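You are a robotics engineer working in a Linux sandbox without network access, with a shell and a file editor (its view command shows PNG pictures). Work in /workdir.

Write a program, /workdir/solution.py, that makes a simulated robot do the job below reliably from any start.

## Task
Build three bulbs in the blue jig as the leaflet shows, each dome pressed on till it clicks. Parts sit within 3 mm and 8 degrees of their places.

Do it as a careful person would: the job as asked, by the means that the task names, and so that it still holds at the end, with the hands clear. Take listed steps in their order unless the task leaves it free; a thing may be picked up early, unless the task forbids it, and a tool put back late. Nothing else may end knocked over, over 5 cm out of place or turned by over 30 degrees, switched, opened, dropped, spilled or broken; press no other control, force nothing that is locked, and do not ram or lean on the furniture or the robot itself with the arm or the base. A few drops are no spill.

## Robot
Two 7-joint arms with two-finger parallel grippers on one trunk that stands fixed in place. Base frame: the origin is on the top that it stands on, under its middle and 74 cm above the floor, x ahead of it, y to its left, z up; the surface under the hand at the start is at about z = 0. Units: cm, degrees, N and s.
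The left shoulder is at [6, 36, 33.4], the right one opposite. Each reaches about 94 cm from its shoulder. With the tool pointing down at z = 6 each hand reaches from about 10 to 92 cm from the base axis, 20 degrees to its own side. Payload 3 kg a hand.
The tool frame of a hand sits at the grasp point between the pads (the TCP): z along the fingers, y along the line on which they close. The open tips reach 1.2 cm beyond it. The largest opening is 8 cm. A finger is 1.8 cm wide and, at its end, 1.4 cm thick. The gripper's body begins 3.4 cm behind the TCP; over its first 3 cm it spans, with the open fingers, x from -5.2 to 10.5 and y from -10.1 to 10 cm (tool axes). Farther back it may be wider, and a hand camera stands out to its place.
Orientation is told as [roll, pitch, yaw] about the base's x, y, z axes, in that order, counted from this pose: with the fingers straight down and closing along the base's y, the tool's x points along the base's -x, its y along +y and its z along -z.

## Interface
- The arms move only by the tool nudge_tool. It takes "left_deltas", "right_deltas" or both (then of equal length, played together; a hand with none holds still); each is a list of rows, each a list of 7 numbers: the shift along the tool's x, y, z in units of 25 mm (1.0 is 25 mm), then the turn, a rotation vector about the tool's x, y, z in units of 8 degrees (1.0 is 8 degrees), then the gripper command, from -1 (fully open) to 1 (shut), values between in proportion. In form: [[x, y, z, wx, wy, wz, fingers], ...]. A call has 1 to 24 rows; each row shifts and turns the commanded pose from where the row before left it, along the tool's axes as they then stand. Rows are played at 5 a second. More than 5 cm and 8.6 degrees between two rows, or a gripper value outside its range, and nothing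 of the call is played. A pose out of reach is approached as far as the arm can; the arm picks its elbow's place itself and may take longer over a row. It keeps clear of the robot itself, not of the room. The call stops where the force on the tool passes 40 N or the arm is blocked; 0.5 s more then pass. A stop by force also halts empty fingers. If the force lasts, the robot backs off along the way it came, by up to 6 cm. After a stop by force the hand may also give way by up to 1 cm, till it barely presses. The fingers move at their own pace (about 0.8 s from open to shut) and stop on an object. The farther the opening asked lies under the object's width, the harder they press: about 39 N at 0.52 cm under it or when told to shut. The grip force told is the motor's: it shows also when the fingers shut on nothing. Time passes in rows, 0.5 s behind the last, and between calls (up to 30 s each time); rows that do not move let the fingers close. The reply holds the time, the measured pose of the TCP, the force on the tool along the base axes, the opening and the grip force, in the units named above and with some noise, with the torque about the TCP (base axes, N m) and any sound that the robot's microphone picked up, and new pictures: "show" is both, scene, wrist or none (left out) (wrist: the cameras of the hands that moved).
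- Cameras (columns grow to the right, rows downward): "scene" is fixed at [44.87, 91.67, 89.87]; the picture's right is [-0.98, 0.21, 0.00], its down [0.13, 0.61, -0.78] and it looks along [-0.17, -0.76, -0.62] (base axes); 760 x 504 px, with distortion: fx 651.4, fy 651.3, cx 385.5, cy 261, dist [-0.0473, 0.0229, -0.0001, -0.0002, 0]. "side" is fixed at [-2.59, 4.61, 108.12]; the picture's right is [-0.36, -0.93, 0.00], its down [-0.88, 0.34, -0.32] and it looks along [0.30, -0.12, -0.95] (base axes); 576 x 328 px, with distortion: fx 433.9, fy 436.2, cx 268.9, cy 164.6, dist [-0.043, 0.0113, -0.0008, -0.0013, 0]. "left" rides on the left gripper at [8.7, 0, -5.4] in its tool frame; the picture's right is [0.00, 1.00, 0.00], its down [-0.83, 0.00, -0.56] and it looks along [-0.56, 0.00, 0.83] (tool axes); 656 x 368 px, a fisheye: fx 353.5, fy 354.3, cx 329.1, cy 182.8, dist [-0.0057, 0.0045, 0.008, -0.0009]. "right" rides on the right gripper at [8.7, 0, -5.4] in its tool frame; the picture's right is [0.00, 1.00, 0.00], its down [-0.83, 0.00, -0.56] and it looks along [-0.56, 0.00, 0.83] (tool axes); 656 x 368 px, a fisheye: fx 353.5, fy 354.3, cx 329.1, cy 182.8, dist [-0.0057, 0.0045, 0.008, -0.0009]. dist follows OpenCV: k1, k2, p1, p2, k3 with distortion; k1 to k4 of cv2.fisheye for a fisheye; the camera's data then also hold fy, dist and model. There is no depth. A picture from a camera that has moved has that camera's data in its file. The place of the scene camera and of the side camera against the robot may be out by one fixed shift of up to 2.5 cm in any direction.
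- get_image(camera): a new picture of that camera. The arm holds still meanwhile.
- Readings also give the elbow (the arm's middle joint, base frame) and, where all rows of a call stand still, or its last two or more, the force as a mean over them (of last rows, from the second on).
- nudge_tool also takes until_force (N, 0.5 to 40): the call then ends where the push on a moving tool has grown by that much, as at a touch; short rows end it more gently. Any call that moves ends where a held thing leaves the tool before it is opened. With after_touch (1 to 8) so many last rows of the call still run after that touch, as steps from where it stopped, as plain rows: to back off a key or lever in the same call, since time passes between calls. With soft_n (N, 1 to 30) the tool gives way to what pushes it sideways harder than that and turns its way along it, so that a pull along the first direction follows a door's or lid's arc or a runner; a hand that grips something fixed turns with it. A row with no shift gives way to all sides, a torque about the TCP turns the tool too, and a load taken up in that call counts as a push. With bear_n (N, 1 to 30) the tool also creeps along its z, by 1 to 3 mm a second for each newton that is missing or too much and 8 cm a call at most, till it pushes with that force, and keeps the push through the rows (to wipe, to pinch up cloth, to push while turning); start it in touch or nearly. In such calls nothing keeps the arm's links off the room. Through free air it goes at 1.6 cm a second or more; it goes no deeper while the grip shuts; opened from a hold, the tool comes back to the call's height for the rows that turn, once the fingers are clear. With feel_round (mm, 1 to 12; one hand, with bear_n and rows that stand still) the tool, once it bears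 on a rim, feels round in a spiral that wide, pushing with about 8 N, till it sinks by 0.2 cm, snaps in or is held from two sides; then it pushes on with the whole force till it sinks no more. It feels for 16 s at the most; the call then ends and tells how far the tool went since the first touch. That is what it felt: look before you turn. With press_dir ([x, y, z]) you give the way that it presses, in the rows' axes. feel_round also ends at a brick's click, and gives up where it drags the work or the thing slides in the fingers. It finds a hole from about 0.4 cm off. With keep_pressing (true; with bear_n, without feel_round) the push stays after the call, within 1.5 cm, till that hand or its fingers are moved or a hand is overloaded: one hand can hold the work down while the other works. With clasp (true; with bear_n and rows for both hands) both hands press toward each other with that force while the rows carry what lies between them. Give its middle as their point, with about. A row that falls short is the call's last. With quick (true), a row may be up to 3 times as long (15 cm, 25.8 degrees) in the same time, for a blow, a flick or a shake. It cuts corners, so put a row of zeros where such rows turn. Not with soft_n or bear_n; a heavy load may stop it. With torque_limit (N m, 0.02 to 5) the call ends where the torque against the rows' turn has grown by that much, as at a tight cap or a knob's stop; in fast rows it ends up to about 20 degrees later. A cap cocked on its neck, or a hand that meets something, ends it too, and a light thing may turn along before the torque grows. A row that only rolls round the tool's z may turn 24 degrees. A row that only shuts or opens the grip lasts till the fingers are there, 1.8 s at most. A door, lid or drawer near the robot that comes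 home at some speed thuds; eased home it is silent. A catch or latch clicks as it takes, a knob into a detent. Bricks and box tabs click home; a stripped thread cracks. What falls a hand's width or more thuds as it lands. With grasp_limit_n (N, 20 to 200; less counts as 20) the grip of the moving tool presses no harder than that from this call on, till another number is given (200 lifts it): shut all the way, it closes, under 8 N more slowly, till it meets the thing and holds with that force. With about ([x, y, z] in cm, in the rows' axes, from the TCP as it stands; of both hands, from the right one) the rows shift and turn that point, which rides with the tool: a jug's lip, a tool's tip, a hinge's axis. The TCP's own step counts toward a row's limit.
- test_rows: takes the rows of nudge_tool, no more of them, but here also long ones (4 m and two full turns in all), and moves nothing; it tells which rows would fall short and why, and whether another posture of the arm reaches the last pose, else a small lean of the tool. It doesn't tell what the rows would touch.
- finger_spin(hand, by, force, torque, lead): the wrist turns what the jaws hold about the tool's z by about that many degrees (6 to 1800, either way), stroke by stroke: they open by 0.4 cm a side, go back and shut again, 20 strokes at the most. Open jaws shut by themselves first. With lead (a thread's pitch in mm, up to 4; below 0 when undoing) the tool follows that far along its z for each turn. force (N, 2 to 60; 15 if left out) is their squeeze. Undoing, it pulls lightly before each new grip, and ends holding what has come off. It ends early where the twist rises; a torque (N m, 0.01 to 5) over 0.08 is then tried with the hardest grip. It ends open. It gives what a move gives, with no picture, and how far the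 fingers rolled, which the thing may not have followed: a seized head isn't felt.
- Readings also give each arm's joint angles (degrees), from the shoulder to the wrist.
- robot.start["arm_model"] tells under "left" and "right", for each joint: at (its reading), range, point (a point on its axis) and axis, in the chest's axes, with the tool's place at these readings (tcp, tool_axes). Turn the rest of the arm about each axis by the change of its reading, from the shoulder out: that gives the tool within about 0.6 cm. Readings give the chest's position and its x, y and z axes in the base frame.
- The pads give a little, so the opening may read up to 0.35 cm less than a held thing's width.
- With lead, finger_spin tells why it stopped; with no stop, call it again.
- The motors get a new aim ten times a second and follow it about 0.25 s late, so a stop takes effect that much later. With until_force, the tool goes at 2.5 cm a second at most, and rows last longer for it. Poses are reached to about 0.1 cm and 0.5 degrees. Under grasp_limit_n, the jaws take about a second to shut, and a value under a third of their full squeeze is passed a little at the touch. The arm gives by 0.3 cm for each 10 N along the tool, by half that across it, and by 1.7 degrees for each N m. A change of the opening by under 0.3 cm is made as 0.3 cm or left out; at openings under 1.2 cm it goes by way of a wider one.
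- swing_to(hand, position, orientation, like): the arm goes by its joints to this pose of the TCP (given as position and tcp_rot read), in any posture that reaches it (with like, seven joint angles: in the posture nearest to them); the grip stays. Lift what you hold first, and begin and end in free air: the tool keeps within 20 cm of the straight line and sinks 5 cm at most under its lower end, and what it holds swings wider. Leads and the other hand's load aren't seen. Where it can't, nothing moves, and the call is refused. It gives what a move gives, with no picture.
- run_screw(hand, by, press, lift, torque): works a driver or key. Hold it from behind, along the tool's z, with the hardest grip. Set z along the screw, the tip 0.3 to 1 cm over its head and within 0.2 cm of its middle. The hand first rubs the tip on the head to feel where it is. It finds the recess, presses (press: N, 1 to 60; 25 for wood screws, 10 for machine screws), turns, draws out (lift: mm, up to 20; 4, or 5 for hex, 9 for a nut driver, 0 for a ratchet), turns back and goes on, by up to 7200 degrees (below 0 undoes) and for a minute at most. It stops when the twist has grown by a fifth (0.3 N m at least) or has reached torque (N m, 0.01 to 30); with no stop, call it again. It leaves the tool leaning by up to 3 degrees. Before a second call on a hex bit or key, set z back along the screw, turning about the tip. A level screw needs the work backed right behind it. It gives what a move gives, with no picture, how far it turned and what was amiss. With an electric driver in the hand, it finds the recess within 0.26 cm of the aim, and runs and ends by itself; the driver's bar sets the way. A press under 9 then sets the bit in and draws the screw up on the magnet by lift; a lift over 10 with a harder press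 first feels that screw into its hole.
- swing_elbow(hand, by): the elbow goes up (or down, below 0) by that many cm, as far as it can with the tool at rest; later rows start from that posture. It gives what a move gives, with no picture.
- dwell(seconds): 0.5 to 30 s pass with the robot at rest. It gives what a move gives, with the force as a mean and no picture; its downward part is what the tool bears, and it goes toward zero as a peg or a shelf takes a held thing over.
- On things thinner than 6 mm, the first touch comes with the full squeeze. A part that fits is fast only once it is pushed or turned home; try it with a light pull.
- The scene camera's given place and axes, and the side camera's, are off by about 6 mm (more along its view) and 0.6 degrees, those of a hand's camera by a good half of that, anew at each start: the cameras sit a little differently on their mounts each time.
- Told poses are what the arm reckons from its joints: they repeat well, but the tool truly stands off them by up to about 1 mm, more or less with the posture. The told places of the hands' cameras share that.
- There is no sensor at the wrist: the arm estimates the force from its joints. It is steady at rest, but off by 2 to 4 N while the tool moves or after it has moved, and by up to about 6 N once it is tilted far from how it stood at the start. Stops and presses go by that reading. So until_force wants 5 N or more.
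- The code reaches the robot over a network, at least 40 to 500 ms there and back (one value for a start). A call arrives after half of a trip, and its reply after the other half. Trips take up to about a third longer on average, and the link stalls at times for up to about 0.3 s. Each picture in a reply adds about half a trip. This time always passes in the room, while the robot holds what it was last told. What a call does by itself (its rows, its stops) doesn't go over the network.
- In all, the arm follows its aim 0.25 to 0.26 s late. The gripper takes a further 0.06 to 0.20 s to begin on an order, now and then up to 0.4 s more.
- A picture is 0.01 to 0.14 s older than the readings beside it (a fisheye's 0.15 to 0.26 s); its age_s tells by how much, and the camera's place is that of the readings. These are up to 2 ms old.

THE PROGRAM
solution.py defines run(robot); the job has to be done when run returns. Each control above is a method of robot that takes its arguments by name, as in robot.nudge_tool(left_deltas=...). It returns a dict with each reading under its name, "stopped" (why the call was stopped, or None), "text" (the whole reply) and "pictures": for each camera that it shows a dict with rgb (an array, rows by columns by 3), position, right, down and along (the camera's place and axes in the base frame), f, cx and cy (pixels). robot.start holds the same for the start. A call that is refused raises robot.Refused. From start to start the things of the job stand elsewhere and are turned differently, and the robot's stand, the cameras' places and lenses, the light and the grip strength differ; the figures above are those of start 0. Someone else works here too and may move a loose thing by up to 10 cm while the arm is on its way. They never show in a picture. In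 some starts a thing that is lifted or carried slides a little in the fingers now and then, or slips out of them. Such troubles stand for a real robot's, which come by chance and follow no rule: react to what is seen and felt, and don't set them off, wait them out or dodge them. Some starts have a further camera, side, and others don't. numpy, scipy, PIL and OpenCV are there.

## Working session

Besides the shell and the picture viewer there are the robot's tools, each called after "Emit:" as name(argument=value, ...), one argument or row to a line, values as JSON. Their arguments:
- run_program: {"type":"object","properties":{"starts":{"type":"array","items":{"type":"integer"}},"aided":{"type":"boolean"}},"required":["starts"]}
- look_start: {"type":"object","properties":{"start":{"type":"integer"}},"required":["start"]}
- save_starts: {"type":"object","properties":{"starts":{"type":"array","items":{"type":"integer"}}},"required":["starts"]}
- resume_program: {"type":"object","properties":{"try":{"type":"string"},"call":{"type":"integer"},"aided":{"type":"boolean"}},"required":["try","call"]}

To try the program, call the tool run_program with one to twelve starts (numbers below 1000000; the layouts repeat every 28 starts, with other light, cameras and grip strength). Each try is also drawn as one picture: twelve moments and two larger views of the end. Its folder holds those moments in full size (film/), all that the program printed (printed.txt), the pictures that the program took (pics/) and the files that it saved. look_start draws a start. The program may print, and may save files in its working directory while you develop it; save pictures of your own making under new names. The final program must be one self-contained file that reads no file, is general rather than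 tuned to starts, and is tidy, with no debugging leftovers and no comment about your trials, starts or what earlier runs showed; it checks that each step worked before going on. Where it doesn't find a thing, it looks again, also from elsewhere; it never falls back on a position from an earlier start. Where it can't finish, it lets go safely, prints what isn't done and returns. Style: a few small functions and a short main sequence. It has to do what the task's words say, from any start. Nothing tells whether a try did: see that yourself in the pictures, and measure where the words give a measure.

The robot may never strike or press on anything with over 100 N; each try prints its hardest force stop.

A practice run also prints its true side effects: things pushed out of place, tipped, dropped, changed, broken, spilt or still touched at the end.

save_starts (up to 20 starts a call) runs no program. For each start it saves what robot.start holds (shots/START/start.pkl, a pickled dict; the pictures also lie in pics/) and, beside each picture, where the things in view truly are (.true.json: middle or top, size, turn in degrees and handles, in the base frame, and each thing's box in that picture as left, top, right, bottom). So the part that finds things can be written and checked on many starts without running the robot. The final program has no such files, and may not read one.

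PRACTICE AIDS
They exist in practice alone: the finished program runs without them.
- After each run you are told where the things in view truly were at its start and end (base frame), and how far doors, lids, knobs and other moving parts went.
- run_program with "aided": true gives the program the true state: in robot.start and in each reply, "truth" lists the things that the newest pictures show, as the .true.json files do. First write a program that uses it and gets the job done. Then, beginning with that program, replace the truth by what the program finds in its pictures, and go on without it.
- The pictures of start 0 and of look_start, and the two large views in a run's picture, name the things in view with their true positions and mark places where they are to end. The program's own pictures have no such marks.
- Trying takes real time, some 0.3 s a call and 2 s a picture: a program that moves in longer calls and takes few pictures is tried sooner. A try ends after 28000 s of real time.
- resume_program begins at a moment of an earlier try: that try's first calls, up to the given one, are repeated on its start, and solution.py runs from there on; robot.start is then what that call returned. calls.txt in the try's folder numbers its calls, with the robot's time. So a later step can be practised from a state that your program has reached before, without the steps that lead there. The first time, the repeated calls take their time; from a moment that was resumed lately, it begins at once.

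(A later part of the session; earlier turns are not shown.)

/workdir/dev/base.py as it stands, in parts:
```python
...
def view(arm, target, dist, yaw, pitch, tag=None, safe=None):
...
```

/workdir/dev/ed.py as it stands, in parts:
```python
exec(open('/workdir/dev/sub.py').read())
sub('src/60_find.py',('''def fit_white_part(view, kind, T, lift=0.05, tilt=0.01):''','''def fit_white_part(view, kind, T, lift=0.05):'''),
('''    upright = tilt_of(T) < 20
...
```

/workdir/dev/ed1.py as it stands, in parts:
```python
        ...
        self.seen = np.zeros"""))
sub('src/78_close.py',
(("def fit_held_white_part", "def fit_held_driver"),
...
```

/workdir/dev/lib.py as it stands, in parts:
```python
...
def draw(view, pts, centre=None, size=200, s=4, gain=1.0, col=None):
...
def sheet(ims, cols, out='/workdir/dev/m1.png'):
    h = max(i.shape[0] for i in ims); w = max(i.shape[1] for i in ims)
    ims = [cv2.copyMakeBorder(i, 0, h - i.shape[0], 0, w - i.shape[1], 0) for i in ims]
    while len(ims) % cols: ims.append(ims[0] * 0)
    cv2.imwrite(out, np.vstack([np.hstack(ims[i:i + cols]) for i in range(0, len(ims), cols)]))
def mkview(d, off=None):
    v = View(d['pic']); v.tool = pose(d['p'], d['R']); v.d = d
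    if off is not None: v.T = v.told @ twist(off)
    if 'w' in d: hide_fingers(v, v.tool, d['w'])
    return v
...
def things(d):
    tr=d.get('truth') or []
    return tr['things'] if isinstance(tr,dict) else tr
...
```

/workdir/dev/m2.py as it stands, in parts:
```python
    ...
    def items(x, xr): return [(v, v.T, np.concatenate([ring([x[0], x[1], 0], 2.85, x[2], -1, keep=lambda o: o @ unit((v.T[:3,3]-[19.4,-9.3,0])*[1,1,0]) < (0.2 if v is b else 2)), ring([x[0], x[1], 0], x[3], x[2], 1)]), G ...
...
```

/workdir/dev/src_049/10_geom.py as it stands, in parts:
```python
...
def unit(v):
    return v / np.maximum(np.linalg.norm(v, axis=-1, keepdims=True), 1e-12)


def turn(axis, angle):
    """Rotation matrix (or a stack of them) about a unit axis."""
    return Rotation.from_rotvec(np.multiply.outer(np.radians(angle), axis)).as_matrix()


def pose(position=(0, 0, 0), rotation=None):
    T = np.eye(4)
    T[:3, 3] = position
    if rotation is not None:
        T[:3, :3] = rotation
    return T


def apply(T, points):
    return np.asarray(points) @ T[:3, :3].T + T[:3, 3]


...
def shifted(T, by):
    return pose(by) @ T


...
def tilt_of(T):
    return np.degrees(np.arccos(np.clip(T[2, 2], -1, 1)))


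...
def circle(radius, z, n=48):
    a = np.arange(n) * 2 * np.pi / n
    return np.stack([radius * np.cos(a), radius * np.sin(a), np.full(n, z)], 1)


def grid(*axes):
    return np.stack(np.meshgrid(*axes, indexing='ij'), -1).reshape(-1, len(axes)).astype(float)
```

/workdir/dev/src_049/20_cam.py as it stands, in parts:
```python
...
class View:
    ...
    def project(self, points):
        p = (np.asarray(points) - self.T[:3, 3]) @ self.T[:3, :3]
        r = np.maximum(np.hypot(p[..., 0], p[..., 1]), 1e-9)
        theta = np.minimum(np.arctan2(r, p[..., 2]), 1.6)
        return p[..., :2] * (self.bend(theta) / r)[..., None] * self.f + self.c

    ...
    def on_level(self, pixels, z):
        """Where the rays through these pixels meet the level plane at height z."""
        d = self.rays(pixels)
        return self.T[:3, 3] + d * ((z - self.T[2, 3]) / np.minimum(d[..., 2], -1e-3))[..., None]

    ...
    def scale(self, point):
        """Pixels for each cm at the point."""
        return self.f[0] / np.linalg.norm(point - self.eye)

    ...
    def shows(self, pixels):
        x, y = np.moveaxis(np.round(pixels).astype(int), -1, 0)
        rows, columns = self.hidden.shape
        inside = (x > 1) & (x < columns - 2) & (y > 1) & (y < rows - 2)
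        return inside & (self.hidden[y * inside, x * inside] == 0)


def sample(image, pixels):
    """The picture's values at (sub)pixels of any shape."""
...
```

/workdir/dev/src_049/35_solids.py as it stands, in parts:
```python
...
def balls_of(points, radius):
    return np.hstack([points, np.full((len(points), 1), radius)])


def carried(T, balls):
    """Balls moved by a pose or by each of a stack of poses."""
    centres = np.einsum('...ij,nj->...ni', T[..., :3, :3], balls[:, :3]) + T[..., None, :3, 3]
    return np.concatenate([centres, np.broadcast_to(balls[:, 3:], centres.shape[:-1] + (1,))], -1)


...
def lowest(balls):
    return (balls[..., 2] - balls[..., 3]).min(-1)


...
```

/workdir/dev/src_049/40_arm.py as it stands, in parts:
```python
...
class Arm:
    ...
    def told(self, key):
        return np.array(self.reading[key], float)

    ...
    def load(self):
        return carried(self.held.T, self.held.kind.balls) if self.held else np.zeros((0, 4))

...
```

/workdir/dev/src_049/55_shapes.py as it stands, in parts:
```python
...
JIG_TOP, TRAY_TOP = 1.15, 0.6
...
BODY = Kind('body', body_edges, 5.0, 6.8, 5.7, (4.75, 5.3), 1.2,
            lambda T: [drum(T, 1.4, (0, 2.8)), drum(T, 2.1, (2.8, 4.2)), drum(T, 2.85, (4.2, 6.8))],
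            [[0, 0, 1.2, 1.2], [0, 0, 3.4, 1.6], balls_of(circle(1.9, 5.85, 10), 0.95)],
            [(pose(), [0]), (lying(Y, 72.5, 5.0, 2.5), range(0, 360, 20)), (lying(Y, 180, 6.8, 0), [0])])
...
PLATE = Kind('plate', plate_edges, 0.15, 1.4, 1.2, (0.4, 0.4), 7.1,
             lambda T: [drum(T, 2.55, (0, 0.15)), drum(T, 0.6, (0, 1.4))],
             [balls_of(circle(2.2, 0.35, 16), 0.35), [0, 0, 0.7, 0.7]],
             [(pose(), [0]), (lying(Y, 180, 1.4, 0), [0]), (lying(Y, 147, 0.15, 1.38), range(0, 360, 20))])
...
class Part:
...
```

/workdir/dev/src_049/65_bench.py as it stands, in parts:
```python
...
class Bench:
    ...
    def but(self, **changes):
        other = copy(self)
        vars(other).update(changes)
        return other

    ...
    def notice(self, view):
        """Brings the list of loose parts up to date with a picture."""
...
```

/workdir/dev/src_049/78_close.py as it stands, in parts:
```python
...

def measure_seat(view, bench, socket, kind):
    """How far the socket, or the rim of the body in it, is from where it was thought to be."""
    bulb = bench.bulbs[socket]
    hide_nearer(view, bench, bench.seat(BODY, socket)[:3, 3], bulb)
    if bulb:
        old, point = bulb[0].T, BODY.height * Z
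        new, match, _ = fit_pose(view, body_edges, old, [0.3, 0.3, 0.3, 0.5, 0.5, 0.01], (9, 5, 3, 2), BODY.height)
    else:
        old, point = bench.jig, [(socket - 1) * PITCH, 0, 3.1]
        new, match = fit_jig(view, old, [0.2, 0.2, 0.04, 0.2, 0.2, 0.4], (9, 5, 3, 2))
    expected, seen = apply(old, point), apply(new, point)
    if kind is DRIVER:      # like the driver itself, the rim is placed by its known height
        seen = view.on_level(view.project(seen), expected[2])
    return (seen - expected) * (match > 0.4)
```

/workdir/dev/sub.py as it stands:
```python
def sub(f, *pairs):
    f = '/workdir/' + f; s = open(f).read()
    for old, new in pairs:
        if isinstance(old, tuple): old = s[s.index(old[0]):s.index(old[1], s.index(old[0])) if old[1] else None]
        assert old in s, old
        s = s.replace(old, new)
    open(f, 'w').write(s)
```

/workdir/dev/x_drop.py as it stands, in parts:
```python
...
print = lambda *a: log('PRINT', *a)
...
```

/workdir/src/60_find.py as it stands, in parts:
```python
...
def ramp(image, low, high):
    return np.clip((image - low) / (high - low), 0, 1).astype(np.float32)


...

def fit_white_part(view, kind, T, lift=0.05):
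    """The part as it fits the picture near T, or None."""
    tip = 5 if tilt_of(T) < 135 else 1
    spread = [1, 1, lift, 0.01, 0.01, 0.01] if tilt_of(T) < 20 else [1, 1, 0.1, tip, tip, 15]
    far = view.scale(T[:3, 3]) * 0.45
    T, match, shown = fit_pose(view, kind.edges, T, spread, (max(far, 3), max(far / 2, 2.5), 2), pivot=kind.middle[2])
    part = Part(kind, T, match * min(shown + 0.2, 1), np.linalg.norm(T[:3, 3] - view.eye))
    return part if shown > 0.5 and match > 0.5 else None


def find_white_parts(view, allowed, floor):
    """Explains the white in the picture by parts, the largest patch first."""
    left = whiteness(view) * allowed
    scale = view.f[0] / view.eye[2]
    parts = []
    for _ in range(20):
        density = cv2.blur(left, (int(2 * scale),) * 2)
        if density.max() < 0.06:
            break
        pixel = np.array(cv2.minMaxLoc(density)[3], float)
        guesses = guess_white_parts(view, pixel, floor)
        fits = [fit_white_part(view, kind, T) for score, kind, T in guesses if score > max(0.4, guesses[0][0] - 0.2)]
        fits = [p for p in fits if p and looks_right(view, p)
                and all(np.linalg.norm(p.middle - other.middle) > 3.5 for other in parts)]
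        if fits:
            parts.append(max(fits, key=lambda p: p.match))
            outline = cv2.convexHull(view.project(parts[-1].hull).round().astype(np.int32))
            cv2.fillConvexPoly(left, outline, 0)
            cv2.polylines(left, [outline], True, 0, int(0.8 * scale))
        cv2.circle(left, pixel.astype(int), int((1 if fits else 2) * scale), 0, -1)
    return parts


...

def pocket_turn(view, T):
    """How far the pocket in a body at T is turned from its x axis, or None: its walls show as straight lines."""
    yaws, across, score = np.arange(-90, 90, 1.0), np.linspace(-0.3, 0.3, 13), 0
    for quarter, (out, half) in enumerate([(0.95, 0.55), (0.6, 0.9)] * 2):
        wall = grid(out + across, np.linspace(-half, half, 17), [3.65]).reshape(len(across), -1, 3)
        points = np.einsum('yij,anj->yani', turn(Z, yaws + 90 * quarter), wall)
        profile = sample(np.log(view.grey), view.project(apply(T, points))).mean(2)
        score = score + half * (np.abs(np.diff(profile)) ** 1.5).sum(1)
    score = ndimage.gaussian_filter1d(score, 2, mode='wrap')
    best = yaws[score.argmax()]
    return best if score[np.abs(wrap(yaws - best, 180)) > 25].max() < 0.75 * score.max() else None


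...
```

View /workdir/dev/m1.png

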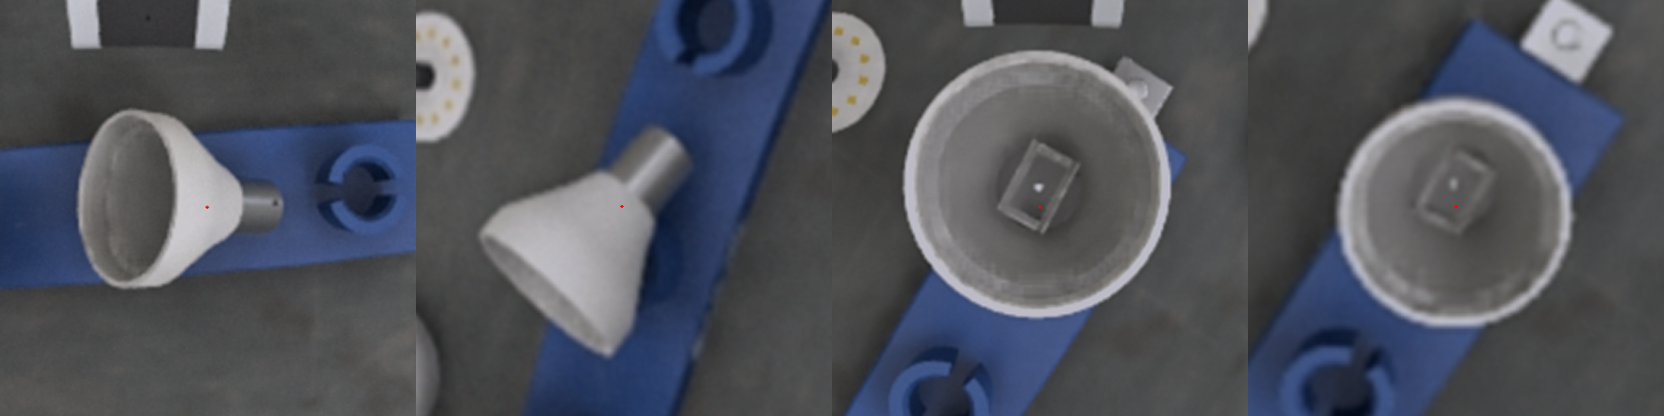

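```bash
cd /workdir && cat src/50_edges.py | sed -n 1,110p; cat dev/t_lost3.py; sed -n 1,60p src/10_geom.py | grep -n "^def \|^[A-Z]" ; grep -n "^def \|^[A-Z]" src/10_geom.py src/35_solids.py | cut -c1-140
```

```text
# ---------------------------------------------------------------- fitting outlines to pictures
# A shape is a function of the eye's place in the thing's frame. It gives the edges that can be seen
# from there as rows of [point, direction across the edge toward its brighter side].

GLARE = 0.4     # by about so many pixels, bright things may look larger or smaller all round


def edge(points, tangents, brighter, eye):
    across = unit(np.cross(tangents, points - eye))
    return np.stack([points, across * np.sign((across * brighter).sum(1))[:, None]], 1)


def hoop(radius, z, brighter, eye, n=48, centre=0.0):
    """A level circle, brighter on its outside (1) or its inside (-1)."""
    out = circle(1.0, 0.0, n)
    return edge(centre + radius * out + z * Z, out[:, [1, 0, 2]] * [-1, 1, 0], brighter * out, eye)


def line(a, b, brighter, eye, n):
    a, b = np.array(a, float), np.array(b, float)
    return edge(a + np.outer((np.arange(n) + 0.5) / n, b - a), b - a, brighter, eye)


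def lathe_outline(profile, eye, n=48):
    """The outline of a bright, convex, turned thing, given its (r, z) corners from bottom to top."""
    steps = np.diff(profile, axis=0)
    normals = unit(steps[:, ::-1] * [1, -1])
    out = circle(1.0, 0.0, n)
    rest = normals[:, 1] * eye[2] - (normals * profile[:-1]).sum(1)
    facing = np.outer(normals[:, 0], out @ eye) + rest[:, None] > 0
    k, a = np.nonzero(facing[:-1] != facing[1:])
    outward = normals[k] + normals[k + 1]
    edges = [edge(profile[k + 1, :1] * out[a] + profile[k + 1, 1:] * Z, out[a][:, [1, 0, 2]] * [-1, 1, 0],
                  -outward[:, :1] * out[a] - outward[:, 1:] * Z, eye)]
    cosines = -rest / np.where(normals[:, 0] > 0, normals[:, 0] * np.hypot(*eye[:2]) + 1e-9, np.nan)
    for k in np.flatnonzero(np.abs(cosines) < 1):
        count = max(round(np.linalg.norm(steps[k]) * n / 18), 1)
        along = profile[k] + np.outer((np.arange(count) + 0.5) / count, steps[k])
        for angle in np.arctan2(eye[1], eye[0]) + np.arccos(cosines[k]) * np.array([-1, 1]):
            plane = np.array([[np.cos(angle), np.sin(angle), 0], Z])
            edges.append(np.stack([along @ plane, np.tile(-normals[k] @ plane, (count, 1))], 1))
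    return np.concatenate(edges)


def passes(edges, eye, z, centre=0.0):
    """How far from the axis the lines of sight to the edges cross the height z."""
    points = edges[:, 0]
    crossing = points + (eye - points) * ((z - points[:, 2]) / (eye[2] - points[:, 2]))[:, None]
    return np.linalg.norm((crossing - centre)[:, :2], axis=1)


def find_edges(view, image, edges, T, reach):
    """Looks for each edge within reach (pixels) of where the pose T in the camera's frame puts it.

    Gives the normal of the plane of sight through it, whether it is in view and whether it was found."""
    points, across = apply(T, edges[:, 0]), edges[:, 1] @ T[:3, :3].T
    pixel = np.linalg.norm(points, axis=1, keepdims=True) / view.f[0]
    sideways = np.cross(unit(points), across)
    offsets = np.arange(-reach - 1.5, reach + 1.6, 0.5)
    spots = points[:, None, None] + pixel[:, None, None] * (
        offsets[:, None, None] * across[:, None, None] + np.array([[-1.0], [0], [1]]) * sideways[:, None, None])
    pixels = view.project(apply(view.T, spots))
    slope = 2 * ndimage.gaussian_filter1d(sample(image, pixels).mean(2), 1.2, 1, order=1)
    before, here, after = slope[:, 2:-4], slope[:, 3:-3], slope[:, 4:-2]
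    peaks = here * (here >= before) * (here > after) * view.shows(pixels[:, 3:-3, 1])
    rows = np.arange(len(edges))
    best = (peaks * np.exp(-0.5 * (offsets[3:-3] / reach) ** 2)).argmax(1)
    a, b, c = before[rows, best], here[rows, best], after[rows, best]
    shift = offsets[3:-3][best] + np.clip(0.25 * (a - c) / np.minimum(a - 2 * b + c, -1e-6), -0.5, 0.5)
    normals = unit(np.cross(sideways, points + shift[:, None] * pixel * across))
    shown = view.shows(pixels[:, len(offsets) // 2, 1])
    return normals, shown, shown & (peaks[rows, best] > 3)


def fit_edges(sights, places, spread, reaches):
    """Fits parameters x, which are expected within spread of 0, to the pictures.

    sights lists (view, image, shape); places(x) gives the pose of each shape in its camera's frame.
    Returns x, the share of the edges in view that match, and the share of the edges in view."""
    spread = np.r_[spread, GLARE]
    x = np.zeros(len(spread))
    for reach in reaches:
        seen = []
        for (view, image, shape), T in zip(sights, places(x[:-1])):
            edges = shape(inv(T)[:3, 3])
            normals, shown, found = find_edges(view, image, edges, T, reach)
            seen.append((edges[found, 0], normals[found] * view.f[0], shown))

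        def misses(x):
            return x[-1] + np.concatenate([(unit(apply(T, points)) * normals).sum(1)
                                           for (points, normals, _), T in zip(seen, places(x[:-1]))])

        start = misses(x)
        slopes = np.stack([(misses(x + 1e-3 * step) - start) * 1e3 for step in np.diag(spread)], 1)
        left = start
        for tolerance in np.geomspace(reach, max(reach / 5, 0.4), 4):
            weighted = slopes.T / (1 + (left / tolerance) ** 2) / 0.8 ** 2
            step = -np.linalg.solve(weighted @ slopes + np.eye(len(x)), weighted @ start + x / spread)
            left = start + slopes @ step
        x = x + step * spread
    shown = np.concatenate([s for _, _, s in seen])
    return x[:-1], (np.abs(left) < 1).sum() / max(shown.sum(), 1), shown.mean()


def fit_pose(view, shape, T, spread, reaches, pivot):
    """The pose near T at which the shape fits best; spread is along and about the base's axes."""
    centre = pose(apply(T, pivot * Z))
    to_camera, rest = inv(view.T) @ centre, inv(centre) @ T
    x, match, shown = fit_edges([(view, view.grey, shape)], lambda x: [to_camera @ twist(x) @ rest], spread, reaches)
    return centre @ twist(x) @ rest, match, shown
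__name__='x'
exec(open('/workdir/dev/t_plan.py').read())
arms,b,d=load(203)
F=sorted(glob.glob('/workdir/runs/0[34][0-9]_start*/v*.pkl')); F=[f for f in F if int(f.split('start')[1].split('/')[0])%28 in (13,17,23,24) and int(f[-7:-4])<40]
R={'notice':[], 'refit':[]}
for f in F:
    dd=pickle.load(open(f,'rb'))
    if not os.path.exists(f[:-8]+'bench.pkl'): continue
    bd=pickle.load(open(f[:-8]+'bench.pkl','rb')); b.jig,b.tray,b.screens=bd['jig'],bd['tray'],bd['screens']
    for t in things(dd):
        if t['name']=='bulb body' and abs(t['centre'][2]-2.0)<0.1 and not dd['held']:
            P=np.array(t['centre']); v=mkview(dd); v.T=v.told@dd['mount']
            if np.linalg.norm(v.eye-P)>30 or unit(v.eye-P)[2]<0.7 or v.shows(v.project(P+circle(4,0,8))).mean()<0.8 or np.allclose(dd['mount'],np.eye(4)): continue
            if 'pick' in dd['tag']:
                T=[T for n,T,m,_ in bd['parts'] if n=='body' and np.linalg.norm(apply(T,3.4*Z)-P)<1]
                p=fit_white_part(v,BODY,T[0]) if T else 0; k='refit'
                if p==0: continue
            else:
                bb=b.but(parts=[],seen=b.seen.copy()); bb.within=lambda Q: np.linalg.norm((Q-P)[...,:2],axis=-1)<7; bb.notice(v); k='notice'
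                p=next((p for p in bb.parts if p.kind is BODY and not p.upright),None)
            R[k].append((p.match,tilt_of(p.T),*(apply(p.T,3.4*Z)-P)) if p else (np.nan,)*5)
for n,r in R.items():
    r=np.array(r); print(n,len(r),'lost',np.isnan(r[:,0]).sum(),'min m',np.nanmin(r[:,0]),'mean',np.nanmean(r,0),'tilt range',np.nanmin(r[:,1]),np.nanmax(r[:,1]),'max e',np.nanmax(np.abs(r[:,2:]),0))
3:The hands' cameras find the jig and the parts. Each part is looked at closely, picked up, measured between the
21:X, Y, Z = np.eye(3)
22:DOWN = np.diag([-1.0, 1.0, -1.0])
25:def unit(v):
29:def turn(axis, angle):
34:def pose(position=(0, 0, 0), rotation=None):
42:def apply(T, points):
46:def inv(T):
50:def shifted(T, by):
54:def at_height(T, z):
58:def twist(v):
src/10_geom.py:3:The hands' cameras find the jig and the parts. Each part is looked at closely, picked up, measured between the
src/10_geom.py:21:X, Y, Z = np.eye(3)
src/10_geom.py:22:DOWN = np.diag([-1.0, 1.0, -1.0])
src/10_geom.py:25:def unit(v):
src/10_geom.py:29:def turn(axis, angle):
src/10_geom.py:34:def pose(position=(0, 0, 0), rotation=None):
src/10_geom.py:42:def apply(T, points):
src/10_geom.py:46:def inv(T):
src/10_geom.py:50:def shifted(T, by):
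src/10_geom.py:54:def at_height(T, z):
src/10_geom.py:58:def twist(v):
src/10_geom.py:63:def rotvec(R):
src/10_geom.py:67:def gap(A, B):
src/10_geom.py:72:def between(A, B, share):
src/10_geom.py:77:def pointing(yaw, lean=0.0):
src/10_geom.py:82:def yaw_of(v):
src/10_geom.py:86:def tilt_of(T):
src/10_geom.py:90:def wrap(angle, period=360):
src/10_geom.py:94:def circle(radius, z, n=48):
src/10_geom.py:99:def grid(*axes):
src/35_solids.py:3:def box(T, x, y, z):
src/35_solids.py:9:def drum(T, radius, z):
src/35_solids.py:14:def clearance(balls, solids, cap=8.0):
src/35_solids.py:32:def balls_of(points, radius):
src/35_solids.py:36:def carried(T, balls):
src/35_solids.py:42:PALM = np.vstack([
src/35_solids.py:52:def finger_balls(opening):
src/35_solids.py:58:def hand_balls(opening):
src/35_solids.py:62:def lowest(balls):
src/35_solids.py:67:LINK_BALLS = np.array([
src/35_solids.py:76:def apart(balls, others):
src/35_solids.py:82:def level(height):
src/35_solids.py:86:MAST = [drum(pose(), 5.5, (0, 9)), box(pose(), (-12, 7.7), (-3.2, 3.2), (8.6, 11)),
```

```bash
cd /workdir && cat > dev/m050.py <<'EOF'
exec(open('/workdir/dev/lib.py').read())
ims=[]; out=[]
for s in (486,487,490,492,493):
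    seen={}
    for f in sorted(glob.glob(f'/workdir/runs/050_start{s}/v*.pkl')):
        d=pickle.load(open(f,'rb'))
        if d['held']: continue
        for t in things(d):
            c=np.array(t['centre'])
            if 'plate' in t['name'] and c[2]>6 and abs(c[2]-7.8)>0.12:
                v=mkview(d); v.T=v.told@d['mount']
                if unit(v.eye-c)[2]<0.75 or v.shows(v.project(c+circle(3,0,8))).mean()<0.9: continue
                out.append((f,c,t))
                k=tuple(c.round(0)); dist=np.linalg.norm(v.eye-c)
                if k not in seen or dist<seen[k][0]: seen[k]=(dist,f,v,t)
    for k,(dist,f,v,t) in seen.items():
        print(s,f[-8:],round(dist),t['centre'],t.get('tilt'),t.get('foot_top_z'))
        sz=int(9*v.scale(np.array(t['centre']))); ims.append(draw(v,[np.array([t['centre']],float)],centre=np.array(t['centre'],float),size=sz,s=260/sz))
pickle.dump(out,open('/workdir/dev/onbody.pkl','wb')); print(len(out))
sheet(ims,6)
EOF
python3 dev/m050.py; grep -n "LOOSE_HEIGHT =\|TRAVEL_MARGIN =\|LOOSE_HEIGHT,.*=" src/*.py; sed -n 1,97p src/20_cam.py | grep -n "yellow\|green\|def " | cut -c1-160
```

```text
486 v113.pkl 10 [28.3, -13.9, 8.7] 0 [8.0, 9.4]
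486 v166.pkl 29 [29.1, -13.1, 8.2] 20 [6.3, 10.0]
487 v106.pkl 29 [30.6, -44.3, 8.7] 0 [8.0, 9.4]
487 v208.pkl 21 [28.8, -44.2, 8.6] 20 [7.0, 10.3]
487 v178.pkl 22 [32.0, -44.6, 8.7] 0 [8.0, 9.4]
490 v104.pkl 10 [23.8, -8.2, 8.7] 0 [8.0, 9.4]
492 v099.pkl 29 [29.3, -43.0, 8.2] 28 [6.4, 10.0]
493 v111.pkl 22 [30.4, -22.7, 8.7] 0 [8.0, 9.4]
135
src/40_arm.py:3:LOOSE_HEIGHT = 7.4      # no loose part stands higher
src/40_arm.py:4:TRAVEL_MARGIN = 1.5
6:    def __init__(self, picture):
16:        self.blue, self.green = b - 0.7 * r - 0.3 * g, g - np.maximum(r, b)
17:        self.yellow, self.red = np.minimum(r, g) - b, r - np.maximum(g, b)
28:    def eye(self):
31:    def bend(self, theta):
40:    def project(self, points):
46:    def rays(self, pixels):
54:    def on_level(self, pixels, z):
59:    def hide(self, points):
64:    def hide_balls(self, balls):
71:    def scale(self, point):
75:    def patch(self, image, point, size, fineness):
83:    def shows(self, pixels):
90:def sample(image, pixels):
```

View /workdir/dev/m1.png

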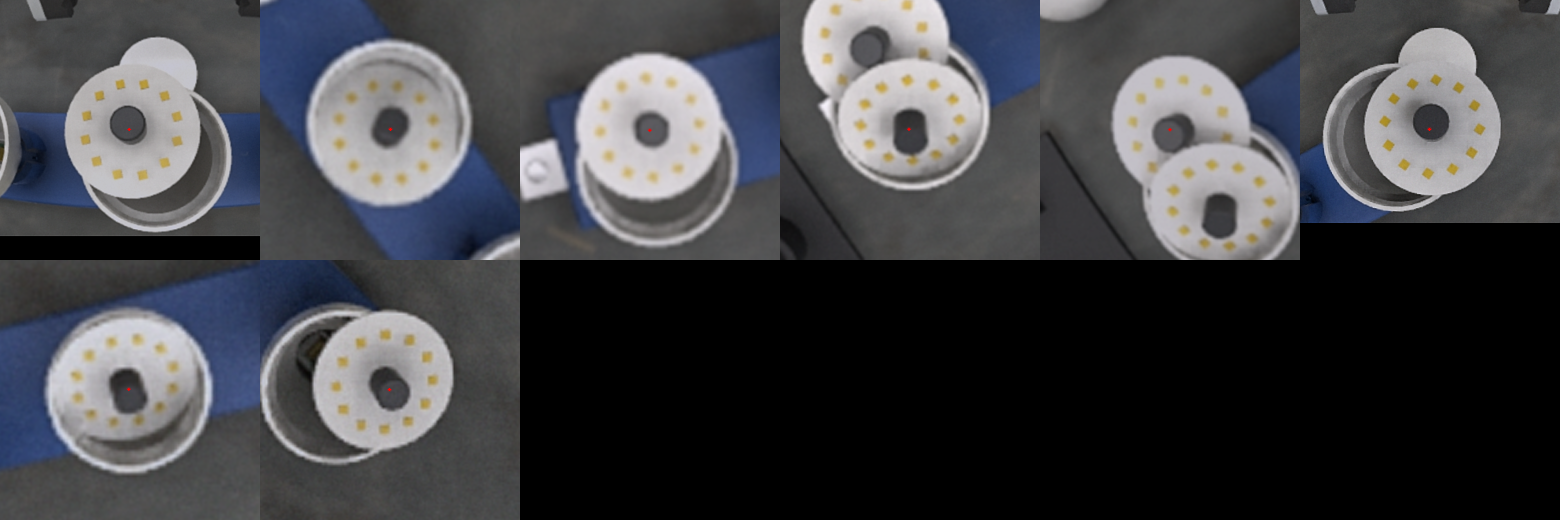

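```bash
cd /workdir && cp -r src dev/src_050 && sed -n 25,102p src/10_geom.py && sed -n 1,40p src/35_solids.py && sed -n 52,97p src/20_cam.py && cat dev/t_plan.py
```

```text
def unit(v):
    return v / np.maximum(np.linalg.norm(v, axis=-1, keepdims=True), 1e-12)


def turn(axis, angle):
    """Rotation matrix (or a stack of them) about a unit axis."""
    return Rotation.from_rotvec(np.multiply.outer(np.radians(angle), axis)).as_matrix()


def pose(position=(0, 0, 0), rotation=None):
    T = np.eye(4)
    T[:3, 3] = position
    if rotation is not None:
        T[:3, :3] = rotation
    return T


def apply(T, points):
    return np.asarray(points) @ T[:3, :3].T + T[:3, 3]


def inv(T):
    return pose(-T[:3, :3].T @ T[:3, 3], T[:3, :3].T)


def shifted(T, by):
    return pose(by) @ T


def at_height(T, z):
    return shifted(T, (z - T[2, 3]) * Z)


def twist(v):
    """The pose given by a shift and a rotation vector in degrees."""
    return pose(v[:3], Rotation.from_rotvec(v[3:], degrees=True).as_matrix())


def rotvec(R):
    return Rotation.from_matrix(R).as_rotvec(degrees=True)


def gap(A, B):
    """Distance and angle between two poses."""
    return np.linalg.norm(A[:3, 3] - B[:3, 3]), np.linalg.norm(rotvec(A[:3, :3].T @ B[:3, :3]))


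def between(A, B, share):
    spin = Rotation.from_rotvec(share * rotvec(A[:3, :3].T @ B[:3, :3]), degrees=True)
    return pose(A[:3, 3] + share * (B[:3, 3] - A[:3, 3]), A[:3, :3] @ spin.as_matrix())


def pointing(yaw, lean=0.0):
    """The tool's axes, fingers down and camera behind as seen along yaw, the tips leaning toward the camera."""
    return turn(Z, yaw) @ DOWN @ turn(Y, lean)


def yaw_of(v):
    return np.degrees(np.arctan2(v[1], v[0]))


def tilt_of(T):
    return np.degrees(np.arccos(np.clip(T[2, 2], -1, 1)))


def wrap(angle, period=360):
    return (angle + period / 2) % period - period / 2


def circle(radius, z, n=48):
    a = np.arange(n) * 2 * np.pi / n
    return np.stack([radius * np.cos(a), radius * np.sin(a), np.full(n, z)], 1)


def grid(*axes):
    return np.stack(np.meshgrid(*axes, indexing='ij'), -1).reshape(-1, len(axes)).astype(float)


# ---------------------------------------------------------------- solids and clearance

def box(T, x, y, z):
    """A box in the frame T, from its spans along the axes."""
    spans = np.array([x, y, z], float)
    return inv(T @ pose(spans.mean(1))), (spans[:, 1] - spans[:, 0]) / 2


def drum(T, radius, z):
    """A cylinder round the z axis of the frame T."""
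    return inv(T @ pose([0, 0, np.mean(z)])), np.array([radius, (z[1] - z[0]) / 2])


def clearance(balls, solids, cap=8.0):
    """How far each set of balls (..., n, 4: centre and radius) keeps from the solids, up to cap."""
    least = np.full(balls.shape[:-1], cap)
    centres = balls[..., :3].reshape(-1, 3)
    low, high = centres.min(0), centres.max(0)
    for to_solid, half in solids:
        middle = inv(to_solid)[:3, 3]
        if np.linalg.norm(middle - np.clip(middle, low, high)) > np.linalg.norm(half) + cap + 7:
            continue
        p = np.abs(apply(to_solid, balls[..., :3]))
        if len(half) == 2:
            p = np.stack([np.hypot(p[..., 0], p[..., 1]), p[..., 2]], -1)
        p -= half
        depth = np.linalg.norm(np.maximum(p, 0), axis=-1) + np.minimum(p.max(-1), 0)
        least = np.minimum(least, depth - balls[..., 3])
    return least.min(-1)


def balls_of(points, radius):
    return np.hstack([points, np.full((len(points), 1), radius)])


def carried(T, balls):
    """Balls moved by a pose or by each of a stack of poses."""
    centres = np.einsum('...ij,nj->...ni', T[..., :3, :3], balls[:, :3]) + T[..., None, :3, 3]
    return np.concatenate([centres, np.broadcast_to(balls[:, 3:], centres.shape[:-1] + (1,))], -1)

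        return local @ self.T[:3, :3].T

    def on_level(self, pixels, z):
        """Where the rays through these pixels meet the level plane at height z."""
        d = self.rays(pixels)
        return self.T[:3, 3] + d * ((z - self.T[2, 3]) / np.minimum(d[..., 2], -1e-3))[..., None]

    def hide(self, points):
        """Marks the part of the picture that a thing with these corners covers."""
        pixels = np.clip(self.project(points), -500, 1500).round().astype(np.int32)
        cv2.fillConvexPoly(self.hidden, cv2.convexHull(pixels), 1)

    def hide_balls(self, balls):
        offsets = balls[:, :3] - self.eye
        for ball, offset in zip(balls, offsets):
            if offset @ self.T[:3, 2] > ball[3]:
                across = unit(np.cross(offset, self.T[:3, 0]))
                self.hide(ball[:3] + circle(ball[3], 0, 12) @ [across, np.cross(unit(offset), across), Z])

    def scale(self, point):
        """Pixels for each cm at the point."""
        return self.f[0] / np.linalg.norm(point - self.eye)

    def patch(self, image, point, size, fineness):
        """A square of the picture round the point, size cm wide, and what takes points to its pixels."""
        zoom, middle, n = fineness / self.scale(point), self.project(point), int(size * fineness)
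        if zoom < 0.8:
            image = cv2.GaussianBlur(image, (0, 0), 0.4 / zoom)
        pixels = middle + (grid(range(n), range(n))[:, ::-1].reshape(n, n, 2) - n // 2) / zoom
        return sample(image, pixels), pixels, lambda points: (self.project(points) - middle) * zoom + n // 2

    def shows(self, pixels):
        x, y = np.moveaxis(np.round(pixels).astype(int), -1, 0)
        rows, columns = self.hidden.shape
        inside = (x > 1) & (x < columns - 2) & (y > 1) & (y < rows - 2)
        return inside & (self.hidden[y * inside, x * inside] == 0)


def sample(image, pixels):
    """The picture's values at (sub)pixels of any shape."""
    flat = np.asarray(pixels, np.float32).reshape(-1, 2)
    rows = np.resize(flat, (-(-len(flat) // 1024), 1024, 2))
    out = cv2.remap(image, rows, None, cv2.INTER_LINEAR, borderMode=cv2.BORDER_REPLICATE)
    return out.reshape((-1,) + image.shape[2:])[:len(flat)].reshape(pixels.shape[:-1] + image.shape[2:])


exec(open('/workdir/dev/lib.py').read()); exec(open('/workdir/dev/mock.py').read()); exec(open('/workdir/dev/truth.py').read())
KN={k.name:k for k in KINDS}
def load(s,name='bench'):
    f=sorted(glob.glob(f'/workdir/runs/*_start{s}/{name}.pkl'))[-1]
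    d=pickle.load(open(f,'rb')); b=Bench()
    for k in 'jig tray fixed screens seen'.split(): setattr(b,k,d[k])
    b.origin=pose(b.jig[:3,3])
    b.parts=[Part(KN[n],T,m,dd) for n,T,m,dd in d['parts']]
    b.bulbs=[[Part(KN[n],T,m,dd) for n,T,m,dd in bu] for bu in d.get('bulbs',[[],[],[]])]
    if abs(b.fixed[4][1][0]-14.6)<.01: b.fixed[4:5]=[box(b.jig, (-12.5, 12.5), (-3, 3), (0, JIG_TOP)),*[drum(b.jig @ pose(x * X), 0.5, (0, 0.55)) for x in (-13.55, 13.55)]]
    b.fixed.append(box(b.jig, (-14.7, 14.7), (-1.15, 1.15), (0, 0.32)))
    m=Mock(s); reading=dict(m.start)
    arms=L,R=Arm(m,reading,'left'),Arm(m,reading,'right'); L.other,R.other=R,L
    for a in arms: a.park(Bench().solids()); a.calibrated=True
    return arms,b,d
def desc(p): return '%s c%.1f s%s lean%.0f'%(p.arm.name[0],p.cost,p.socket if p.socket is not None else p.goal[:2,3].round(),np.degrees(np.arccos(-(p.part.T@p.grasp.tool)[2,2])))
if __name__=='__main__':
  for s in map(int,sys.argv[1:]):
    arms,b,d=load(s); out=[]; t0=time.process_time()
    for kind in KINDS:
      for _ in range(12):
        if not b.open_sockets(kind): break
        t=time.process_time()
        p=choose_plan(arms,b,kind); dt=time.process_time()-t; dt=' %.0fs'%dt if dt>8 else ''
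        if p is None:
            part=b.loose(kind)[0]; out.append('FAIL %s%s%s socks%s'%(kind.name,part.middle[:2].round(),dt,b.open_sockets(kind))); b.parts.remove(part); k=b.open_sockets(kind)[0]; part.T=b.seat(kind,k); b.bulbs[k].append(part); continue
        lean=round(180-tilt_of(p.grasp.tool))
        out.append(p.part.kind.name[:2]+('' if p.socket is not None else '%s>%s'%(p.part.middle[:2].round(),p.goal[:2,3].round())).replace('.','').replace('  ',' ').replace('[ ','[')+p.arm.name[0].upper()+'%.0f'%p.cost+('/%d'%lean if lean else '')+dt)
        p.part.T=p.goal; p.part.moved=True
        if p.socket is not None: b.parts.remove(p.part); p.part.T=b.seat(kind,p.socket); b.bulbs[p.socket].append(p.part)
    print(s%28,b.jig[1,3].round(),' '.join(out),'%.0fs'%(time.process_time()-t0),flush=True)
```

```bash
cd /workdir && cat > dev/ed3.py <<'EOF'
exec(open('/workdir/dev/sub.py').read())
sub('src/60_find.py',
('''def fit_white_part(view, kind, T, lift=0.05):
    """The part as it fits the picture near T, or None."""
    tip = 5 if tilt_of(T) < 135 else 1
    spread = [1, 1, lift, 0.01, 0.01, 0.01] if tilt_of(T) < 20 else [1, 1, 0.1, tip, tip, 15]
''','''def fit_white_part(view, kind, T, lift=0.05, tip=0.01):
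    """The part as it fits the picture near T, or None. Its height may be out by lift, and its slant by tip."""
    least = [0, 0, 0, 0.01] if tilt_of(T) < 20 else [0.1, 5, 5, 15] if tilt_of(T) < 135 else [0.1, 1, 1, 15]
    spread = [1, 1, *np.maximum([lift, tip, tip, 0], least)]
'''),
('''def find_white_parts(view, allowed, floor):
''','''def rolled_level(T):
    """The pose of a round part that is tipped, turned about its axis till its y axis is level."""
    level = unit(np.cross(Z, T[:3, 2]))
    return pose(T[:3, 3], np.stack([np.cross(level, T[:3, 2]), level, T[:3, 2]], 1))


def fit_perched_body(view, T):
    """The body near T that has fallen on the jig and stands on a ring or leans against one, or None."""
    sight, best = view.eye - apply(T, BODY.middle), None
    for up in (0, 1, 2):
        body = fit_white_part(view, BODY, shifted(T, up * sight / sight[2]), 1.0, 12)
        body = body and fit_white_part(view, BODY, body.T, 1.0, 12)
        if body and body.match > (best.match if best else 0.8) and lowest(carried(body.T, BODY.balls)) > -0.5:
            best = body
    if best:
        best.T = pose(best.T[:3, 3]) if tilt_of(best.T) < 5 else rolled_level(best.T)
    return best


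def find_white_parts(view, allowed, floor):
'''),
('''        fits = [fit_white_part(view, kind, T) for score, kind, T in guesses if score > max(0.4, guesses[0][0] - 0.2)]
''','''        guesses = [(kind, T) for score, kind, T in guesses if score > max(0.4, guesses[0][0] - 0.2)]
        fits = [fit_white_part(view, kind, T) for kind, T in guesses]
        if JIG_TOP in map(floor, view.on_level(pixel, 4) + circle(2.5, 0, 6)) and all(
                p.match < 0.88 for p in filter(None, fits)):
            fits += [fit_perched_body(view, T) for kind, T in guesses if kind is BODY]
'''))
sub('src/78_close.py',
('''def measure_seat(''','''def measure_seat('''))
sub('src/60_find.py',
('''def pocket_turn(view, T):
''','''def find_on_body(view, body):
    """The plate that has fallen on the rim of the body at this pose or leans in it, or None. Its LEDs tell."""
    flat = [pose(place) for place in grid(*[np.arange(-3.2, 3.3, 0.2)] * 2, [BODY.height])]
    leaning = [pose([x, y, 5.9 + tilt / 50], turn(Z, yaw) @ turn(Y, tilt))
               for x, y, yaw, tilt in grid([-0.2, 0, 0.2], [-0.2, 0, 0.2], range(0, 360, 20), [10, 20, 28])]
    poses = body @ np.array(flat + leaning)
    leds, knob = (view.project(carried(poses, balls_of(ring, 0))[..., :3])
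                  for ring in (circle(1.75, 0.2, 60), circle(0.45, 1.4, 12)))
    lit = (ramp(sample(view.yellow, leds), 0.03, 0.25) * view.shows(leds)).reshape(len(poses), 12, 5).max(2)
    scores = np.sort(lit)[:, :9].mean(1) * ramp(sample(view.grey, knob), 125, 75).mean(1)
    T, match = poses[scores.argmax()], scores.max()
    return Part(PLATE, T, match, np.linalg.norm(T[:3, 3] - view.eye)) if match > 0.25 else None


def pocket_turn(view, T):
'''))
EOF
python3 dev/ed3.py && cat > dev/t_perch.py <<'EOF'
__name__='x'
exec(open('/workdir/dev/t_plan.py').read())
for s,c in ((489,[29.2,-39.8,4.6]),(494,[25.3,-66.4,6.6])):
    arms,b,d=load(s,'last')
    for f in sorted(glob.glob(f'/workdir/runs/050_start{s}/v*.pkl'))[:60]:
        dd=pickle.load(open(f,'rb'))
        if not any('body' in t['name'] and np.linalg.norm(np.array(t['centre'])-c)<.3 for t in things(dd)): continue
        v=mkview(dd); v.T=v.told@dd['mount']
        if unit(v.eye-c)[2]<0.7 or int(f[-7:-4])>(39 if s==489 else 28): continue
        bb=b.but(parts=[],seen=b.seen.copy()); t=time.process_time(); bb.notice(v)
        print(s,f[-8:],'d%.0f'%np.linalg.norm(v.eye-c),[(p.kind.name,(apply(p.T,3.4*Z)-c).round(2),round(tilt_of(p.T)),round(p.match,2)) for p in bb.parts if np.linalg.norm(p.middle-c)<6],'%.1fs'%(time.process_time()-t))
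R=[]
for f,c,t in pickle.load(open('/workdir/dev/onbody.pkl','rb')):
    dd=pickle.load(open(f,'rb')); v=mkview(dd); v.T=v.told@dd['mount']
    bd=pickle.load(open(f[:-8]+'last.pkl','rb')); B=min((bu[0][1] for bu in bd['bulbs']),key=lambda T:np.linalg.norm(T[:2,3]-c[:2]))
    t0=time.process_time(); p=find_on_body(v,B)
    R.append((int(f.split('start')[1][:3]),t['tilt'],np.linalg.norm(v.eye-c))+((p.match,tilt_of(p.T),*(apply(p.T,0.7*Z)-c)) if p else (np.nan,)*5))
R=np.array(R); print(time.process_time()-t0)
for k in sorted({(r[0],r[1]) for r in R}):
    r=R[(R[:,0]==k[0])&(R[:,1]==k[1])]; print(k,len(r),'lost',np.isnan(r[:,3]).sum(),'m',np.nanpercentile(r[:,3],[0,50,100]),'tilt',np.nanpercentile(r[:,4],[0,50,100]),'err',np.nanmedian(r[:,5:],0),np.nanmax(np.abs(r[:,5:]),0))
EOF
python3 dev/t_perch.py 2>&1 | grep -v Warn
```

```text
  return _nanquantile_unchecked(
  r=R[(R[:,0]==k[0])&(R[:,1]==k[1])]; print(k,len(r),'lost',np.isnan(r[:,3]).sum(),'m',np.nanpercentile(r[:,3],[0,50,100]),'tilt',np.nanpercentile(r[:,4],[0,50,100]),'err',np.nanmedian(r[:,5:],0),np.nanmax(np.abs(r[:,5:]),0))
489 v033.pkl d34 [('body', array([-0.27,  0.37, -0.96]), 53, np.float64(0.88))] 1.2s
489 v034.pkl d20 [] 1.4s
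489 v035.pkl d34 [] 2.1s
489 v036.pkl d37 [] 2.1s
489 v037.pkl d38 [('body', array([ 0.56,  0.66, -1.42]), 72, np.float64(0.92))] 1.1s
489 v038.pkl d20 [] 1.4s
489 v039.pkl d34 [('body', array([-0.25,  0.07, -0.72]), 52, np.float64(0.95))] 1.4s
494 v024.pkl d31 [('body', array([ 0.09,  0.29, -0.29]), 0, np.float64(1.0))] 0.6s
494 v025.pkl d15 [('body', array([ 0.28, -0.06, -0.08]), 6, np.float64(0.92))] 0.9s
494 v026.pkl d31 [('body', array([-0.01,  0.28, -0.34]), 0, np.float64(1.0))] 0.6s
494 v027.pkl d15 [] 1.3s
494 v028.pkl d31 [('body', array([-0.14,  0.29, -0.34]), 0, np.float64(0.98))] 0.7s
0.031250924000001845
(np.float64(486.0), np.float64(0.0)) 19 lost 18 m [0.65 0.65 0.65] tilt [0. 0. 0.] err [-0.08 -0.06  0.  ] [0.08 0.06 0.  ]
(np.float64(486.0), np.float64(20.0)) 16 lost 13 m [0.25 0.26 0.28] tilt [10. 10. 10.] err [ 0.03 -0.   -0.21] [0.03 0.03 0.21]
(np.float64(487.0), np.float64(0.0)) 30 lost 29 m [0.44 0.44 0.44] tilt [20. 20. 20.] err [-3.42  0.42 -0.54] [3.42 0.42 0.54]
(np.float64(487.0), np.float64(20.0)) 17 lost 14 m [0.4  0.42 0.44] tilt [10. 20. 20.] err [-0.22  0.14 -0.44] [0.23 0.16 0.61]
(np.float64(487.0), np.float64(31.0)) 4 lost 4 m [nan nan nan] tilt [nan nan nan] err [nan nan nan] [nan nan nan]
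(np.float64(490.0), np.float64(0.0)) 18 lost 13 m [0.29 0.5  0.89] tilt [0. 0. 0.] err [ 0.13 -0.12  0.  ] [0.23 0.22 0.  ]
(np.float64(492.0), np.float64(25.0)) 10 lost 10 m [nan nan nan] tilt [nan nan nan] err [nan nan nan] [nan nan nan]
(np.float64(492.0), np.float64(26.0)) 3 lost 3 m [nan nan nan] tilt [nan nan nan] err [nan nan nan] [nan nan nan]
(np.float64(492.0), np.float64(28.0)) 5 lost 5 m [nan nan nan] tilt [nan nan nan] err [nan nan nan] [nan nan nan]
(np.float64(493.0), np.float64(0.0)) 13 lost 9 m [0.26 0.32 0.54] tilt [0. 0. 0.] err [-0.06  0.03  0.  ] [0.06 0.03 0.  ]
```

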